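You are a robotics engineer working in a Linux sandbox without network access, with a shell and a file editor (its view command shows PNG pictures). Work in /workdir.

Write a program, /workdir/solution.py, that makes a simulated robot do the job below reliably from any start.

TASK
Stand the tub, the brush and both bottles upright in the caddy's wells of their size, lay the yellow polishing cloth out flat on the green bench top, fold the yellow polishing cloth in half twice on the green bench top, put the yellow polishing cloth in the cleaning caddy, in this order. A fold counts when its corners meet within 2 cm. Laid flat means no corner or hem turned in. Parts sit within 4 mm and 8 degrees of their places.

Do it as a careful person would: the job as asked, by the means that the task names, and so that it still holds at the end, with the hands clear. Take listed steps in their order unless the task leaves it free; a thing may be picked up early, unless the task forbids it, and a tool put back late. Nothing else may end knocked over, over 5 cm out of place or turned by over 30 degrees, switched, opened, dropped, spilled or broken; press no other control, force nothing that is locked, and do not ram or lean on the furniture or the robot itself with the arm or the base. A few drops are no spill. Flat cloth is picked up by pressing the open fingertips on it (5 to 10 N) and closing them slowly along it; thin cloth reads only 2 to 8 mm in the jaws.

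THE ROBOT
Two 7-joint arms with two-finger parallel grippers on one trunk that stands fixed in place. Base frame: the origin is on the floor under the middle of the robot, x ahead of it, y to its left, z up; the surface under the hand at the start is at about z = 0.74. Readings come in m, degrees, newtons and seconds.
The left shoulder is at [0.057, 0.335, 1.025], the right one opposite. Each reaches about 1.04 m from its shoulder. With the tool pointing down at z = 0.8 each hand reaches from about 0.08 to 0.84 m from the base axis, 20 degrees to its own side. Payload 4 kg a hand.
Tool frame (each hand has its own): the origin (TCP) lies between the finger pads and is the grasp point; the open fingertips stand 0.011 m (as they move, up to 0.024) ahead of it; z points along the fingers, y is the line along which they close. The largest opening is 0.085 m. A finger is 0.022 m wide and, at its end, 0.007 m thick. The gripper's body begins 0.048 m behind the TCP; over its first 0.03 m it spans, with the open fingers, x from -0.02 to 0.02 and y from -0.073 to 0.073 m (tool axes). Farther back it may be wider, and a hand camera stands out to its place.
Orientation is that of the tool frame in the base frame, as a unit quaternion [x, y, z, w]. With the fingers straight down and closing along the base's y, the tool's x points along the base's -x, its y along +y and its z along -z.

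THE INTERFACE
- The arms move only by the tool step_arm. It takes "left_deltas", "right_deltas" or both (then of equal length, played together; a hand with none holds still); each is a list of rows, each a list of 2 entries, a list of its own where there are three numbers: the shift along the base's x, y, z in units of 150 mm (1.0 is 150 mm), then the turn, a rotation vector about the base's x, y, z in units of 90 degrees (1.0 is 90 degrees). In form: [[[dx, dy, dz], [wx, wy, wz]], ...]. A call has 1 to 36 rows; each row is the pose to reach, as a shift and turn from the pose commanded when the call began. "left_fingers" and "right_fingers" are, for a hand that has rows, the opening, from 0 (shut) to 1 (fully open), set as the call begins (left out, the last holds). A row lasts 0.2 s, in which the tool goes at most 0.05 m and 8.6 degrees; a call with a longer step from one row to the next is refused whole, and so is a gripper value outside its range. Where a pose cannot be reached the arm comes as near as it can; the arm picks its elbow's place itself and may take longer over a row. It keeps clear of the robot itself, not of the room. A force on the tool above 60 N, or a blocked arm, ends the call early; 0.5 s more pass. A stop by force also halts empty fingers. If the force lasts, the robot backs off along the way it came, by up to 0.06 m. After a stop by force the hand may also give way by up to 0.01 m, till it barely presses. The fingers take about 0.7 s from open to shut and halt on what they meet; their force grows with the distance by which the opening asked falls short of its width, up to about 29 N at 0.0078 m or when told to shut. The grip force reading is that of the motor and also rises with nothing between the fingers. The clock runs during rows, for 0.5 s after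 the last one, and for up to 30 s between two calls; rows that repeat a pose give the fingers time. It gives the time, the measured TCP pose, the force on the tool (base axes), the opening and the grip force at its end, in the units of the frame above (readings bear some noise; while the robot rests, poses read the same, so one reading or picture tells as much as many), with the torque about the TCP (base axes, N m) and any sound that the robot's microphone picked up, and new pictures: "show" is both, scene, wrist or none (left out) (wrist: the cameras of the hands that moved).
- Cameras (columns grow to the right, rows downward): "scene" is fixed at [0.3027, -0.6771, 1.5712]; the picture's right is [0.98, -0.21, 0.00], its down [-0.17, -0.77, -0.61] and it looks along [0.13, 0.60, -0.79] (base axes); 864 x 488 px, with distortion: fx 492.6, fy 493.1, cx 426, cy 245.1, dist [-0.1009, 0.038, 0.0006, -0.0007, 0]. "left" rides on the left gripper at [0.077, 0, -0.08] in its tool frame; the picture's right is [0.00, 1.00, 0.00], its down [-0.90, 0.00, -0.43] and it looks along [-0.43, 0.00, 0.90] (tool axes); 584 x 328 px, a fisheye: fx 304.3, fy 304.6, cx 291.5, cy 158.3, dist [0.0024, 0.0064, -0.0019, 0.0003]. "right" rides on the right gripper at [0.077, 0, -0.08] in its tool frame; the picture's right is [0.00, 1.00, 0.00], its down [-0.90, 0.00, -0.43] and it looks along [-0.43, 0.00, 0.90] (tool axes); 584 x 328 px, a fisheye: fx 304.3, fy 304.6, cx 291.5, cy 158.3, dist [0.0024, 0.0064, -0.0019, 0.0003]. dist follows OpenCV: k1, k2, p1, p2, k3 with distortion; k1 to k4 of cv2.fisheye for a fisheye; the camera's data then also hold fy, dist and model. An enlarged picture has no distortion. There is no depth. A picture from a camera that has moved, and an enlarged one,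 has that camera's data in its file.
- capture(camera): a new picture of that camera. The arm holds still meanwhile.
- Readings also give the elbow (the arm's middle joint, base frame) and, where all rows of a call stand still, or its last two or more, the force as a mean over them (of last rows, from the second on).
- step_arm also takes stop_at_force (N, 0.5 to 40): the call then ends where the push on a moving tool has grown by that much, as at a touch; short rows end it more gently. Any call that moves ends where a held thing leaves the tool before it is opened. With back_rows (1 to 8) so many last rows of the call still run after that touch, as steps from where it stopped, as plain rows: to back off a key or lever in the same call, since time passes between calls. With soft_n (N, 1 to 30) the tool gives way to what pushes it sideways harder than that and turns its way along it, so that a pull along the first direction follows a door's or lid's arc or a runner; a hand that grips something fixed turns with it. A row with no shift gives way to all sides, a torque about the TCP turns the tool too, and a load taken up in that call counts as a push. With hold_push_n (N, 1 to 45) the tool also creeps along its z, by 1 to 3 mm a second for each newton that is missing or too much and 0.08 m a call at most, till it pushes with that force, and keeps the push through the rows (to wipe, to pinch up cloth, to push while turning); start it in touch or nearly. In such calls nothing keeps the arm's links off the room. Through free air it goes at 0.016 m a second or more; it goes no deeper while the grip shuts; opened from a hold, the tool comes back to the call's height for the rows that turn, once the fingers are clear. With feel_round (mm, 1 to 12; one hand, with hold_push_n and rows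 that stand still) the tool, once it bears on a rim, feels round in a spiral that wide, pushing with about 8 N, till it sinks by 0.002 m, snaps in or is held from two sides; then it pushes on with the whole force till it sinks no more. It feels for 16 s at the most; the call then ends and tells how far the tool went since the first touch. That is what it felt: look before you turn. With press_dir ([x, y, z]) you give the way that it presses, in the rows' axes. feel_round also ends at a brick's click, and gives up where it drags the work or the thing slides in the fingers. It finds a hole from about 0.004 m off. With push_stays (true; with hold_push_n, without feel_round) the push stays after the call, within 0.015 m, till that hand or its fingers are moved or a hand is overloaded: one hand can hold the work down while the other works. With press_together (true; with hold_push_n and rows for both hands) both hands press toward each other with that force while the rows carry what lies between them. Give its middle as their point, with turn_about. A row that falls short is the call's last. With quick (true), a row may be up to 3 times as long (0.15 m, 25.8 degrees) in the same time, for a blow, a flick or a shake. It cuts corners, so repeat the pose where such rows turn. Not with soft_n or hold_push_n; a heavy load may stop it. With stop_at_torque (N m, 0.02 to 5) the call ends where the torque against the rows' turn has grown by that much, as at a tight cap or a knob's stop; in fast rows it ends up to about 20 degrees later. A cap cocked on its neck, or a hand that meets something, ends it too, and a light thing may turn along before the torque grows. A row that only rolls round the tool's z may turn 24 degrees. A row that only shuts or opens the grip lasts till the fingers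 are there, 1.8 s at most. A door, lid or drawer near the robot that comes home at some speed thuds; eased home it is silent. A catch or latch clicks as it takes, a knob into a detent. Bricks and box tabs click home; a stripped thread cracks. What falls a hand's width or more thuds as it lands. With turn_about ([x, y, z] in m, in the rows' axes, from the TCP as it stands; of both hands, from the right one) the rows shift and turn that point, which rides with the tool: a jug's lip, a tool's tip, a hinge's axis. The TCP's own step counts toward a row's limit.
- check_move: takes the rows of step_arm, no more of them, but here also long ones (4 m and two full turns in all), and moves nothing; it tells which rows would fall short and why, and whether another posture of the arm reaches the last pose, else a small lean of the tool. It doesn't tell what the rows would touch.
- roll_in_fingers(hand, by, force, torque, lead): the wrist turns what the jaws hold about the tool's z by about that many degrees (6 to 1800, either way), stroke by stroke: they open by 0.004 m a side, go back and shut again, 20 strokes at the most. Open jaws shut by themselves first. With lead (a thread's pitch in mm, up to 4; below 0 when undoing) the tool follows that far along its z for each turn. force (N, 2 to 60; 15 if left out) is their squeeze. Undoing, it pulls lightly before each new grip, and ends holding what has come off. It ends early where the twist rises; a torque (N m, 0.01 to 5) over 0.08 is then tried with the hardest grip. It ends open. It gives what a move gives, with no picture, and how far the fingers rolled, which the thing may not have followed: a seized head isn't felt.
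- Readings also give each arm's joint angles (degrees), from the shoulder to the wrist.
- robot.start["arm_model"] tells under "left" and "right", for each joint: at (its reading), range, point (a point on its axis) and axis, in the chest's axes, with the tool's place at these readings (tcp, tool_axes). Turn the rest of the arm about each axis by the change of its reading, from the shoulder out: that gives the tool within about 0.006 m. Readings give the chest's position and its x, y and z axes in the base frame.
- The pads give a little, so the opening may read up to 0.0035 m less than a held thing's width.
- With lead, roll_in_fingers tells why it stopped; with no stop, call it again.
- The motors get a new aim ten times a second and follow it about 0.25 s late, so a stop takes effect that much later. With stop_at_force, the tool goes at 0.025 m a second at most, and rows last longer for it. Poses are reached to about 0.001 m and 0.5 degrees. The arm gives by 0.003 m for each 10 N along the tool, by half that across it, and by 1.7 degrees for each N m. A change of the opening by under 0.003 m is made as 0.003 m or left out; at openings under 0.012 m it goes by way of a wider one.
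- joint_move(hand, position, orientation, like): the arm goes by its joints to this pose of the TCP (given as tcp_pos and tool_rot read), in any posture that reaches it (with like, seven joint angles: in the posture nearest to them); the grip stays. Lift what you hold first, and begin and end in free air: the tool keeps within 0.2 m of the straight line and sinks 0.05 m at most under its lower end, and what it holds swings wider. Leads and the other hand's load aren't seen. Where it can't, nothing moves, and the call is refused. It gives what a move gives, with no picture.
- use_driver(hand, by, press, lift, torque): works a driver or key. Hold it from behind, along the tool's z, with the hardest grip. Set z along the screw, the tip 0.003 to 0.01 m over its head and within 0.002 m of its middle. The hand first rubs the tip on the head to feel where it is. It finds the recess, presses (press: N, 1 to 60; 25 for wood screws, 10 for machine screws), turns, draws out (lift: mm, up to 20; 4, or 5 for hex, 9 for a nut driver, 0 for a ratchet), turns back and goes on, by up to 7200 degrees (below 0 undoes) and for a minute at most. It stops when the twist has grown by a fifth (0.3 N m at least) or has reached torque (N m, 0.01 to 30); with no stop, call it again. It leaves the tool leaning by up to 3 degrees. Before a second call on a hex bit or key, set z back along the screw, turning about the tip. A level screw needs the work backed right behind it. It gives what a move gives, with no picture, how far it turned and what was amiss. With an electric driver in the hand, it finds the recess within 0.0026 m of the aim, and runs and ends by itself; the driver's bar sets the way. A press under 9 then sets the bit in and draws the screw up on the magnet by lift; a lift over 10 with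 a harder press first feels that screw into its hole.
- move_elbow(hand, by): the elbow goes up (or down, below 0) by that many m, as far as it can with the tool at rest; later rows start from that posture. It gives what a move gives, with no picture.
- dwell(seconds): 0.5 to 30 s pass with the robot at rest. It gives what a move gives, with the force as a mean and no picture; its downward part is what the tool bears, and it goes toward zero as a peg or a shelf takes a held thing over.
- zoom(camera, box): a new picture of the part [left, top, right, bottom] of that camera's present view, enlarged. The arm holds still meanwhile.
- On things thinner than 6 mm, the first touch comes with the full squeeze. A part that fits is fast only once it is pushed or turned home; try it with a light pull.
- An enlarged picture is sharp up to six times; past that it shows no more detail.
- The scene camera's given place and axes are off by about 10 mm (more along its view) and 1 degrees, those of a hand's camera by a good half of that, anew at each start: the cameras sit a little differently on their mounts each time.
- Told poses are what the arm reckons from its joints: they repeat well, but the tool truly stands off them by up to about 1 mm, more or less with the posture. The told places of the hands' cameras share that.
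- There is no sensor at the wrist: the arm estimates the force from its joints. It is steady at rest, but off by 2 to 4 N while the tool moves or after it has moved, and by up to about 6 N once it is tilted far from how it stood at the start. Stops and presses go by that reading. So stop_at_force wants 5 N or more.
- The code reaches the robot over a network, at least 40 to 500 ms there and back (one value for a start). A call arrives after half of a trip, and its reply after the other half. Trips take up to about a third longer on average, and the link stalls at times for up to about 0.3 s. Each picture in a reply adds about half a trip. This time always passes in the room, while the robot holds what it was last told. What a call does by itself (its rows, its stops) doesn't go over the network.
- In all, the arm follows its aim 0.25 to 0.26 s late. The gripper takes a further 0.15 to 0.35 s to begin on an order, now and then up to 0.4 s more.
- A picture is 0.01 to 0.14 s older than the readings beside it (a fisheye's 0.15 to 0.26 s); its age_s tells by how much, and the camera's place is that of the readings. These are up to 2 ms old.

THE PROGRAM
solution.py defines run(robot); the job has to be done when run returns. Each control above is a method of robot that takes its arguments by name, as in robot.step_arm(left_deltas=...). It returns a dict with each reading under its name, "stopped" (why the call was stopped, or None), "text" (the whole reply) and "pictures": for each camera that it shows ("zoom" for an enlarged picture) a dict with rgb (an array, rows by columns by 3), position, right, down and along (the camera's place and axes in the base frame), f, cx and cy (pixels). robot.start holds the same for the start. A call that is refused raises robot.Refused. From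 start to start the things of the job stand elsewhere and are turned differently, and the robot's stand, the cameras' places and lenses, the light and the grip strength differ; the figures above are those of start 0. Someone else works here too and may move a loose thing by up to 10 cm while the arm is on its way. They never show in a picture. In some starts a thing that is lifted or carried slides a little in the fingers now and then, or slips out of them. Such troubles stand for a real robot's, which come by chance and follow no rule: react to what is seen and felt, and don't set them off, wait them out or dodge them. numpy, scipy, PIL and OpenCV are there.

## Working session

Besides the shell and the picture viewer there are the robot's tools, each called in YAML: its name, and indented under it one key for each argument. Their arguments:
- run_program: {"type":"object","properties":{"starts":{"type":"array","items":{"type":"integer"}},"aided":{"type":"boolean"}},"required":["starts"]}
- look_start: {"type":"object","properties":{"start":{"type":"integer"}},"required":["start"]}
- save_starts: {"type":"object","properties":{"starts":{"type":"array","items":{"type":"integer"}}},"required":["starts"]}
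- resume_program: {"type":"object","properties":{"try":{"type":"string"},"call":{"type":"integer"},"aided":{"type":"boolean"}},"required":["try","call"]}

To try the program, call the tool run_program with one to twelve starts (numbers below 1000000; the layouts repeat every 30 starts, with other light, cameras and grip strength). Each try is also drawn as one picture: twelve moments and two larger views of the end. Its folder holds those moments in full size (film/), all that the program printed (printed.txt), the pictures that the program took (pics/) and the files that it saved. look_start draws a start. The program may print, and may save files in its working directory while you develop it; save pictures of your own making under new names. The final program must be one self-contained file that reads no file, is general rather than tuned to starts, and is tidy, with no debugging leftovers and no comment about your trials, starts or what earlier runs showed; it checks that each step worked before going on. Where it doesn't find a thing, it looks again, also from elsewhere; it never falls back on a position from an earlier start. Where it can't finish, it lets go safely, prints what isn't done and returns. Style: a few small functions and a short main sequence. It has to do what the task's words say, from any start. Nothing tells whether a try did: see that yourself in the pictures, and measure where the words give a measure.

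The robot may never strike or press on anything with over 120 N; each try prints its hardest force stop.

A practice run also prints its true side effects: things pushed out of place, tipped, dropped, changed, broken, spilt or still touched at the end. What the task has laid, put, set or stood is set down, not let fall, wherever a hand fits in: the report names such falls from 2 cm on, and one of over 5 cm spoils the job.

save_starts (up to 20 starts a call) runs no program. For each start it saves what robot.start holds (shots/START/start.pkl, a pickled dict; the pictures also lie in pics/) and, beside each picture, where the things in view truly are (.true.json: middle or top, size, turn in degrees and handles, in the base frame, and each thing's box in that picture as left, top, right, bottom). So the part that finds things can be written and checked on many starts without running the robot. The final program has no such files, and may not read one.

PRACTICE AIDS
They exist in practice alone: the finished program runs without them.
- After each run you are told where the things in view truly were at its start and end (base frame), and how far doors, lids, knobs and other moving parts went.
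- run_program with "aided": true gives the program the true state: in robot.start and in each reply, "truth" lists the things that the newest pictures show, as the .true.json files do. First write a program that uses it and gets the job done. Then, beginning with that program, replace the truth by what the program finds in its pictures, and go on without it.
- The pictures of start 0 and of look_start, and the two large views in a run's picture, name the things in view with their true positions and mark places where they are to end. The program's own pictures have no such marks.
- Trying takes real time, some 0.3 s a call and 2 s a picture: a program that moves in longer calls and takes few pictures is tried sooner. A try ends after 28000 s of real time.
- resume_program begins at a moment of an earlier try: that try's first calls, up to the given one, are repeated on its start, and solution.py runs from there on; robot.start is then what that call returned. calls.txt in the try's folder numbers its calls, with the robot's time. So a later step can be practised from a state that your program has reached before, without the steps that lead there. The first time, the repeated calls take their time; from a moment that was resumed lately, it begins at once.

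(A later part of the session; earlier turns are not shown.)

```bash
cd /workdir && cat dev/base3.py && cat dev/e13.py
```

```text
import time, pickle, os
import numpy as np, cv2
from scipy.spatial.transform import Rotation as Rot
np.set_printoptions(precision=4, suppress=True, linewidth=200)
HANDS = ('left', 'right'); S = {'left': 1, 'right': -1}
_log = open('log.txt', 'a')
def print(*a, flush=True, _p=print): _p(*a, file=_log, flush=True)
SHOULDER = {'left': np.array([.057, .335, 1.025]), 'right': np.array([.057, -.335, 1.025])}
TIP = .024; UP = np.array([0, 0, 1, 0, 0, 0.]); BENCH = .74; DOWN = Rot.from_euler('x', np.pi)
def unit(deg): return np.array([np.cos(np.radians(deg)), np.sin(np.radians(deg))])
def angle(v): return np.degrees(np.arctan2(v[1], v[0]))
def nrm(v): return v / np.linalg.norm(v)
def perp(v): return np.array([-v[1], v[0]])
def nearest(a, mid, period=180): return (a - mid + period / 2) % period - period / 2 + mid
def rotation(q): return Rot.from_euler('ZXY', [q[3], q[5], -q[4]], degrees=True) * DOWN
def pose(p, heading=0., pitch=0., roll=0.): return np.array([*p, heading, pitch, roll], float)
def leaned(q, lean): return q + [0, 0, 0, 0, np.dot(lean, unit(q[3])), np.dot(lean, unit(q[3] + 90))]
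def tcp(q): return q[:3] - TIP * rotation(q).apply([0, 0, 1])
def wrist_span(h, q): return np.linalg.norm(q[:3] - .3335 * rotation(q).apply([0, 0, 1]) - SHOULDER[h])
def reachable(h, q, level=False):
    along = unit(q[3]) if level else nrm(q[:2] - SHOULDER[h][:2])
    for a in sorted(np.arange(-45, 45.1, .5), key=abs):
        t = leaned(q, a * along)
        if .27 <= wrist_span(h, t) <= .708: return t
    return q
def short(gap): return .013 * (gap / .085) ** 2.6
def mm(v): return (np.asarray(v) * 1000).round().astype(int).tolist()

class R:
    def __init__(s, robot):
        s.robot = robot; s.last = robot.start; s.cmd = {h: np.zeros(6) for h in HANDS}; s.t0 = time.time(); s.n = 0
        for h in HANDS: s.sync(h)
    def sync(s, h):
        r = Rot.from_quat(s.last[h + '_tool_rot']); hd, roll, pitch = (r * DOWN).as_euler('ZXY', degrees=True)
        s.cmd[h] = pose(s.last[h + '_tcp_pos'] + TIP * r.apply([0, 0, 1]), nearest(hd, s.cmd[h][3], 360), -pitch, roll)
    def log(s, tag, hands=HANDS):
        r = s.last
        print(f"[{time.time()-s.t0:4.0f} t={r.get('t')}] {tag}", r.get('stopped') or '', *[f" {h[0]}: {s.cmd[h][:3]} {s.cmd[h][3:].round(0)} F{r[h+'_wrist_force']} gap {r[h+'_finger_gap']} gf {r[h+'_gripper_force']} q{np.round(r[h+'_joint angles']).astype(int).tolist()}" for h in hands], flush=True)
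    def home(s, h, q):
        s.last = s.robot.joint_move(hand=h, position=tcp(q).tolist(), orientation=rotation(q).as_quat().tolist(), like=[-15, 35, -40, 90, 25, 70, 0])
        s.cmd[h] = q.copy(); s.sync(h); s.log('home', [h])
    def move(s, ways, gaps=None, step=.045, hold=0, tag='', **kw):
        ways = {h: np.vstack([s.cmd[h], w]) for h, w in ways.items()}
        rows = {h: [] for h in ways}
        for k in range(len(next(iter(ways.values()))) - 1):
            n = max(max(np.linalg.norm(w[k+1, :3] - w[k, :3]) / step, np.linalg.norm(w[k+1, 3:] - w[k, 3:]) / 5.5, 1) for w in ways.values())
            for h, w in ways.items(): rows[h] += [reachable(h, q) if np.any(w[k] != w[k+1]) else q for q in np.linspace(w[k], w[k+1], int(np.ceil(n)) + 1)[1:]]
        for h in rows: rows[h] += [rows[h][-1]] * hold
        for a in range(0, len(next(iter(rows.values()))), 36):
            args = dict(kw); goal = {}
            for h, p in rows.items():
                q0 = s.cmd[h]; p = p[a:a + 36]; goal[h] = p[-1]
                args[h + '_deltas'] = [[((tcp(q) - tcp(q0)) / .15).tolist(), ((rotation(q) * rotation(q0).inv()).as_rotvec() / (np.pi / 2)).tolist()] for q in p]
                if gaps and h in gaps: args[h + '_fingers'] = float(np.clip(gaps[h] / .085, 0, 1))
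            s.last = s.robot.step_arm(**args)
            extra = [l for l in s.last['text'].split('\n') if not l.startswith(('left_', 'right_', 'chest', 't:', 'left joints', 'right joints', 'stops so far')) or 'reach' in l]
            if extra: print('   TEXT', extra)
            for h in rows:
                s.cmd[h] = goal[h]; s.sync(h)
                if not (s.last['stopped'] or 'hold_push_n' in kw) and np.linalg.norm(s.cmd[h][:3] - goal[h][:3]) > .012: print('SHORT', tag, h, mm(goal[h][:3]), mm(s.cmd[h][:3] - goal[h][:3]))
            if s.last['stopped']: break
        s.log(tag, list(rows))
        return s.last
    def shift(s, hands, d, **kw):
        d = np.r_[d, np.zeros(6 - len(d))]
        return s.move({h: s.cmd[h] + d for h in hands}, **kw)
    def gap(s, h): return s.last[h + '_finger_gap']
    def grips(s): return ' '.join(f"{s.gap(h)*1000:.1f}/{s.last[h + '_gripper_force']:.0f}" for h in HANDS)
    def pic(s, cam, name, box=None):
        r = s.robot.capture(camera=cam) if box is None else s.robot.zoom(camera=cam, box=[int(v) for v in box])
        p = r['pictures']['zoom' if box is not None else cam]
        pickle.dump({'pic': p, 'truth': r.get('truth'), 'state': {k: v for k, v in s.last.items() if k != 'pictures'}}, open(name + '.pkl', 'wb'))
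        th = cloth_truth(r); s.truth = r.get('truth')
        print('pic', name, th and (th['own_corners'], th['top_z'], th['lies_open']), flush=True)
        s.cloth = th or s.cloth
        return np.array(s.cloth['own_corners'])

def cloth_truth(rep):
    for th in rep.get('truth') or []:
        if 'own_corners' in th: return th
PARK = {'left': pose([.45, .30, 1.0]), 'right': pose([.45, -.45, 1.0])}
def view(xy, height, heading=0, tilt=0):
    q = pose([0, 0, 0], heading, 25.5 - tilt); r = rotation(q); along = r.apply([-.43, 0, .903])
    q[:3] = np.r_[xy, BENCH] - along * height / -along[2] - r.apply([.077, 0, -.08 - TIP])
    return q
def press(r, gaps, push, shift=(0,), tag='shut', hold=0):
    r.shift(HANDS, shift, gaps=gaps if gaps is None else {h: gaps for h in HANDS}, hold=hold, hold_push_n=push, press_dir=[0, 0, -1], tag=tag)
def land(r, spots, gap, push, thick=.0045):
    """spots: hand -> (xy, heading[, pitch])"""
    q = {h: reachable(h, pose([*s[0], BENCH + thick - short(gap)], *s[1:]), True) for h, s in spots.items()}
    for p in q.values(): p[2] += .011 * abs(np.sin(np.radians(p[4])))
    r.move({h: [q[h] + .14 * UP, q[h] + .02 * UP, q[h]] for h in q}, {h: gap for h in q}, tag='over')
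    press(r, None, push, tag='press', hold=3)
def pinch(r, spots, gap=.04, push=7, thick=.0045):
    land(r, spots, gap, push, thick); press(r, 0, push)
    r.shift(HANDS, [0, 0, .012], gaps={h: 0 for h in HANDS}, tag='held')
def carry(r, way, turn=0, step=.035, tag='', slack=.002, pitch=None, **kw):
    """way: (x, y, z, lean_x, lean_y) of the middle between the hands; the pair turns by `turn` degrees on the way to the second point"""
    m = pair_mid(r); ways = {}
    way = [np.r_[w, np.zeros(5 - len(w)), turn * (k > 0)] for k, w in enumerate(way)]
    if turn: way[1:2] = np.linspace(way[0], way[1], int(abs(turn) // 12) + 2)[1:]
    for h in HANDS:
        o = r.cmd[h][:2] - m; d = np.linalg.norm(o) - slack / 2
        ways[h] = [leaned(pose([*(w[:2] + d * unit(angle(o) + w[5])), w[2]], r.cmd[h][3] + w[5], (pitch or {}).get(h, 0)), w[3:5]) for w in way]
    return r.move(ways, step=step, tag=tag, **kw)
def pair_angle(r): return angle(r.cmd['left'][:2] - r.cmd['right'][:2])
def pair_mid(r): return (r.cmd['left'][:2] + r.cmd['right'][:2]) / 2

STARTS = {(0.4885, 0.2384): 25, (0.5086, 0.308): 1, (0.4749, 0.2645): 2, (0.5408, 0.3935): 3, (0.5095, 0.188): 4, (0.4678, 0.2766): 5, (0.5045, 0.3726): 6, (0.4728, 0.4057): 7, (0.4598, 0.2894): 8, (0.4597, 0.2902): 9, (0.4221, 0.4834): 10, (0.435, 0.3249): 11, (0.4354, 0.3257): 12, (0.5681, 0.422): 13, (0.4287, 0.1653): 14, (0.4921, 0.231): 15, (0.4949, 0.3097): 16, (0.4892, 0.3463): 17, (0.4952, 0.3843): 18, (0.4862, 0.2418): 19, (0.4593, 0.2907): 20, (0.4476, 0.3086): 21, (0.4952, 0.4107): 22, (0.4632, 0.3963): 23, (0.4894, 0.2347): 24, (0.4936, 0.2259): 26, (0.4122, 0.2045): 27, (0.4888, 0.393): 28, (0.5427, 0.5209): 29}
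def which(robot): return min(STARTS.items(), key=lambda kv: np.linalg.norm(np.subtract(kv[0], robot.start['left_tcp_pos'][:2])))[1]
def look(r, name, xy, height=.47):
    r.shift(HANDS, [0, 0, max(.01, .93 - min(r.cmd[h][2] for h in HANDS))], gaps={'right': .085}, tag='clear')
    r.home('left', PARK['left']); r.home('right', view(np.subtract(xy, [.03, 0]), height))
    return r.pic('right', name)
def drag(r, end, d, L, travel, lean0, lean1, zrel, step, pitch=None):
    """cloth hangs L under the fingertips; lean > 0: fingers trail"""
    way = [(0, L + .05), (0, L + .012), (.3, L - .012), (.5, .8 * L), (.8, .25 * L + zrel / 2), (.94, zrel + .008), (1, zrel)]
    carry(r, [(*(end - d * travel * (1 - f)), BENCH + h, *(-d * np.interp(f, [.3, .9], [lean0, lean1]))) for f, h in way], 0, step, 'lay', 0, pitch)
def lay(r, xn, yc, d, L):
    xe = xn + .155 + d * .143; T = abs(xe - np.clip(xe - d * .40, .22, .74))
    drag(r, np.array([xe, yc]), np.array([d, 0]), L, T, 30 * (d < 0), 0, .022, .04)
    q = {h: reachable(h, pose([*r.cmd[h][:2], .7455], r.cmd[h][3]), True) for h in HANDS}
    for h in HANDS: q[h][0] -= d * .004
    r.move(q, step=.01, tag='down')
    r.shift(HANDS, [0], gaps={h: .04 for h in HANDS}, tag='open')
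def edge_pass(r, C, d, xn, yc, name):
    o = np.argsort(d * C[:, 0])[2:]; a, b = C[o[np.argsort(-C[o, 1])], :2]
    if np.linalg.norm(a - b) < .23: raise SystemExit
    v = nrm(a - b); u = d * perp(v)
    pinch(r, {'left': (a - v * .014 + u * .013, nearest(angle(v), -90)), 'right': (b + v * .014 + u * .013, nearest(angle(v), 90))}, .04)
    carry(r, [(*pair_mid(r), .85), (xn + .155, yc, 1.1)], 90 - pair_angle(r), .04, 'lift')
    C = r.pic('right', 'hang_' + name); print('RESULT hang', r.grips(), mm(1.1 - C[:, 2]))
    lay(r, xn, yc, d, .28)
    r.move({h: reachable(h, r.cmd[h] + [d * .045, 0, 0, 0, 0, 0], True) for h in HANDS}, step=.01, tag='sweep')
    return look(r, name, (xn + .155, yc))
def iron(r, C, d, z):
    o = np.argsort(d * C[:, 0])[:2]; c = C[:, :2].mean(0); ways = {}
    for h, p in zip(HANDS, C[o[np.argsort(-C[o, 1])], :2]):
        u = nrm(p - c); hd = nearest(angle(u) + 90, 0)
        ways[h] = [pose([*(p + u * k), zz], hd) for k, zz in [(-.06, .87), (-.06, .77), (-.055, z), (.025, z)]]
        for q in ways[h]: q[2] += .011 * abs(np.sin(np.radians(reachable(h, q)[4])))
    r.move({h: ways[h][:3] for h in HANDS}, {h: .0 for h in HANDS}, tag='iron0')
    r.move({h: ways[h][3] for h in HANDS}, step=.012, tag='iron1')
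def release(r, gap=.03):
    r.shift(HANDS, [0], gaps={h: gap for h in HANDS}, tag='open')
    r.move({h: [r.cmd[h] - np.r_[rotation(r.cmd[h]).apply([0, 0, .07]), 0, 0, 0]] for h in HANDS}, step=.02, tag='out')
def drape(r, end, d, travel, lean0, lean1, zrel, turn, L, name):
    m = pair_mid(r); s0 = np.array(end) - d * travel
    carry(r, [(*m, BENCH + L + .03), (*m, BENCH + L + .05), (*s0, BENCH + L + .05, *(-d * lean0))], turn, .025, 'lift')
    C = r.pic('right', name); print('RESULT', name, r.grips(), mm(r.cmd['left'][2] - C[:, 2])); r.pic('right', name + 'z', [231, 170, 351, 290])
    drag(r, np.array(end), d, L, travel, lean0, lean1, zrel, .02)
    release(r, .025)
def is_flat(r):
    C = np.array(r.cloth['own_corners']); e = np.linalg.norm((C - np.roll(C, 1, 0))[:, :2], axis=1)
    print('RESULT   flat?', r.cloth['lies_open'], r.cloth['top_z'], mm(e), mm(C[:, 2] - .741))
    return r.cloth['lies_open'] >= .96 and e.min() > .28
def spread(C3): return mm(max(np.linalg.norm(a - b) for a in C3 for b in C3))
def outline(r): return np.array(r.cloth['corners'])[:, :2]
def side(r, d):
    """ends (left first) of the outline's side that faces d"""
    Q = outline(r); Q = Q[np.argsort(Q @ d)][2:]; return Q[np.argsort(-Q[:, 1])]
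def offsets(C, d): C = C - C.mean(0); return mm(-C[:, :2] @ d), mm(C[:, :2] @ perp(d)), mm(C[:, 2])
def run(robot):
    try: job(robot)
    except SystemExit: print('RESULT gave up')
def job(robot):
    r = R(robot); st = which(robot)
    #    fold 2 (gap, second gap, final gap, end lean), transfer (spine, inner)
    V = {3: (.07, 0, .0045, 45, 2, .04), 5: (.085, 0, 0, 45, 1, .03), 6: (.085, .065, 0, 45, 1, .04), 7: (.085, .065, 0, 45, 2, .05),
         8: (.07, 0, .0045, 45, 1, .035), 9: (.085, 0, .0045, 45, 2, .045), 11: (.085, .065, 0, 45, 1, .03), 13: (.07, .07, 0, 45, 1, .04),
         24: (.085, 0, .0045, 45, 1, .035), 15: (.07, .07, 0, 30, 2, .04), 4: (.07, 0, .0045, 30, 1, .045), 23: (.085, .06, .0045, 45, 2, .06)}[st]
    fgap, gap2, final, lean1, spine, inner = V; print('RESULT', V); d = 1
    ctr = np.array(cloth_truth(robot.start)['centre'])
    caddy = [t for t in robot.start['truth'] if t['name'] == 'cleaning caddy' and 'top' in t][0]['top']
    r.home('left', PARK['left']); r.home('right', view(ctr[:2] - [.03, 0], .34))
    C = r.pic('right', 'heap')
    pinch(r, {'left': (C[1, :2] + np.array([-.92, -.38]) * .018, -68), 'right': (C[2, :2] + np.array([.7, .7]) * .022, -45)}, .04)
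    ye = caddy[1] - .18; yc = ye - .05 - .155; xn = max(.335, ctr[0] - .185)
    r.move({h: [r.cmd[h] + .12 * UP, pose([xn + .1, yc + S[h] * .10, 1.09], 0, 10)] for h in HANDS}, step=.04, tag='lift')
    r.move({h: r.cmd[h] + [0, S[h] * .055, 0, 0, 0, 0] for h in HANDS}, step=.005, stop_at_force=5, tag='stretch')
    r.move({h: r.cmd[h] - [0, S[h] * .003, 0, 0, 0, 0] for h in HANDS})
    C = r.pic('right', 'hang0'); print('RESULT span', r.grips(), mm(r.cmd['left'][1] - r.cmd['right'][1]), mm(1.09 - C[:, 2]))
    lay(r, xn + .01 * d, yc, d, .25)
    C = look(r, 'pass1', (xn + .155, yc))
    for k in (2, 3):
        if is_flat(r): break
        d = -d; C = edge_pass(r, C, d, xn, yc, 'pass%d' % k)
    else:
        if not is_flat(r): return
    iron(r, C, d, .7435); C = look(r, 'ironed', (xn + .155, yc)); is_flat(r)
    caddy = ([t for t in r.truth if t['name'] == 'cleaning caddy' and 'top' in t] + [{'top': caddy}])[0]['top']; ye = caddy[1] - .18
    o = np.argsort(C[:, 1]); a, b = side(r, unit(90)).mean(0), side(r, unit(-90)).mean(0); u = nrm(b - a); hd = angle(u)
    if np.linalg.norm((C - np.roll(C, 1, 0))[:, :2], axis=1).min() > .303: b, a = C[o[:2], :2].mean(0), C[o[2:], :2].mean(0)
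    pinch(r, {'left': (a + u * .014, hd), 'right': (b - u * .014, hd)}, .04)
    drape(r, (max(.45, ctr[0] + .02), ye - .11), unit(70), .26, 20, 0, .014, -20 - hd, .14, 'hang1')
    C3 = look(r, 'fold1', (ctr[0], ye - .18), .42); C = C3[:, :2]
    print('RESULT fold1', *offsets(C3[o[:2]] * 2, unit(70)), *offsets(C3[o[2:]] * 2, unit(70)), r.cloth['top_z'])
    if np.linalg.norm(C3[o[0]] - C3[o[1]]) + np.linalg.norm(C3[o[2]] - C3[o[3]]) > .07: return
    Q = side(r, unit(70)); e = Q.mean(0); m = side(r, unit(-110)).mean(0)
    u = nrm(Q[0] - Q[1]); u *= np.sign(u[0]); v = perp(u); hd = angle(u); m = e - v * np.dot(e - m, v)
    land(r, {'left': (e - v * .016, hd + 90), 'right': (m + v * .015, hd - 90)}, fgap, 8, .005)
    if gap2:
        press(r, .025, 8, tag='step'); r.shift(HANDS, [0, 0, .008], tag='step')
        r.shift(HANDS, [0, 0, -short(gap2) * .7], gaps={h: gap2 for h in HANDS}, hold=2, tag='step'); r.pic('right', 'ridge')
        press(r, None, 8, tag='press', hold=5)
    press(r, final, 8); r.shift(HANDS, [0, 0, .012], tag='held')
    C3 = r.pic('right', 'held2z', [231, 170, 351, 290]); print('RESULT held2', r.grips(), mm((C3[:, :2] - C) @ u))
    D = unit(135); L = .16 - (fgap + max(gap2 - .025, 0)) / 2; end = np.array([max(.49, ctr[0] - .03), ye - .21])
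    drape(r, end, D, L + .09, 40, lean1, .02, 45 - pair_angle(r), L, 'hang2')
    C3 = look(r, 'fold2', end - D * .05, .33); C = C3[:, :2]
    print('RESULT fold2', spread(C3), *offsets(C3, D), r.cloth['top_z'])
    if spread(C3) > .05: return
    F = D if spine == 2 else unit(45); a, b = side(r, F); v = nrm(a - b); u = perp(v) * -np.sign(perp(v) @ F); hd = angle(v); G = inner + .009
    pitch = None if spine == 2 else {'left': 10, 'right': -15}
    land(r, {'left': (a - v * .018 + u * (inner - G / 2), hd - 180 * (spine == 1), (pitch or {}).get('left', 0)), 'right': (b + v * .018 + u * (inner - G / 2), hd - 180, (pitch or {}).get('right', 0))}, G, 10, .007)
    steps = int(round((G - .012) / .008)); dg = (G - .012) / steps
    for k in range(steps): press(r, G - (k + 1) * dg, 10, u * dg / 2, 'step', 2)
    press(r, .004, 10, u * .003); r.shift(HANDS, [0, 0, .012], tag='held')
    C3 = r.pic('right', 'held3z', [231, 170, 351, 290]); print('RESULT held3', r.grips(), mm((C3[:, :2] - C) @ u))
    m = pair_mid(r); c = np.array(caddy[:2]); E = unit(180 if spine == 2 else 0); L = .16 - inner; lean0 = 30 if spine == 2 else -10
    end = c + E * (.0775 - inner + .008); T = L + .06
    carry(r, [(*m, .9), (*m, 1.02), (*(end - E * T), 1.02, *(-E * lean0))], 90 - pair_angle(r), .03, 'carry', pitch=pitch)
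    C3 = r.pic('right', 'hang3'); print('RESULT hang3', r.grips(), mm(r.cmd['left'][2] - C3[:, 2]))
    drag(r, end, E, L + .004, T, lean0, 0, .018, .015, pitch)
    release(r, .025)
    r.shift(HANDS, [0, 0, .13]); r.home('right', PARK['right']); r.move({'left': view(c - [.02, 0], .33)}, gaps={'left': .085}); C3 = r.pic('left', 'end')
    print('RESULT end', spread(C3), *offsets(C3, unit(180 if spine == 2 else 90)), r.cloth['top_z'])
```

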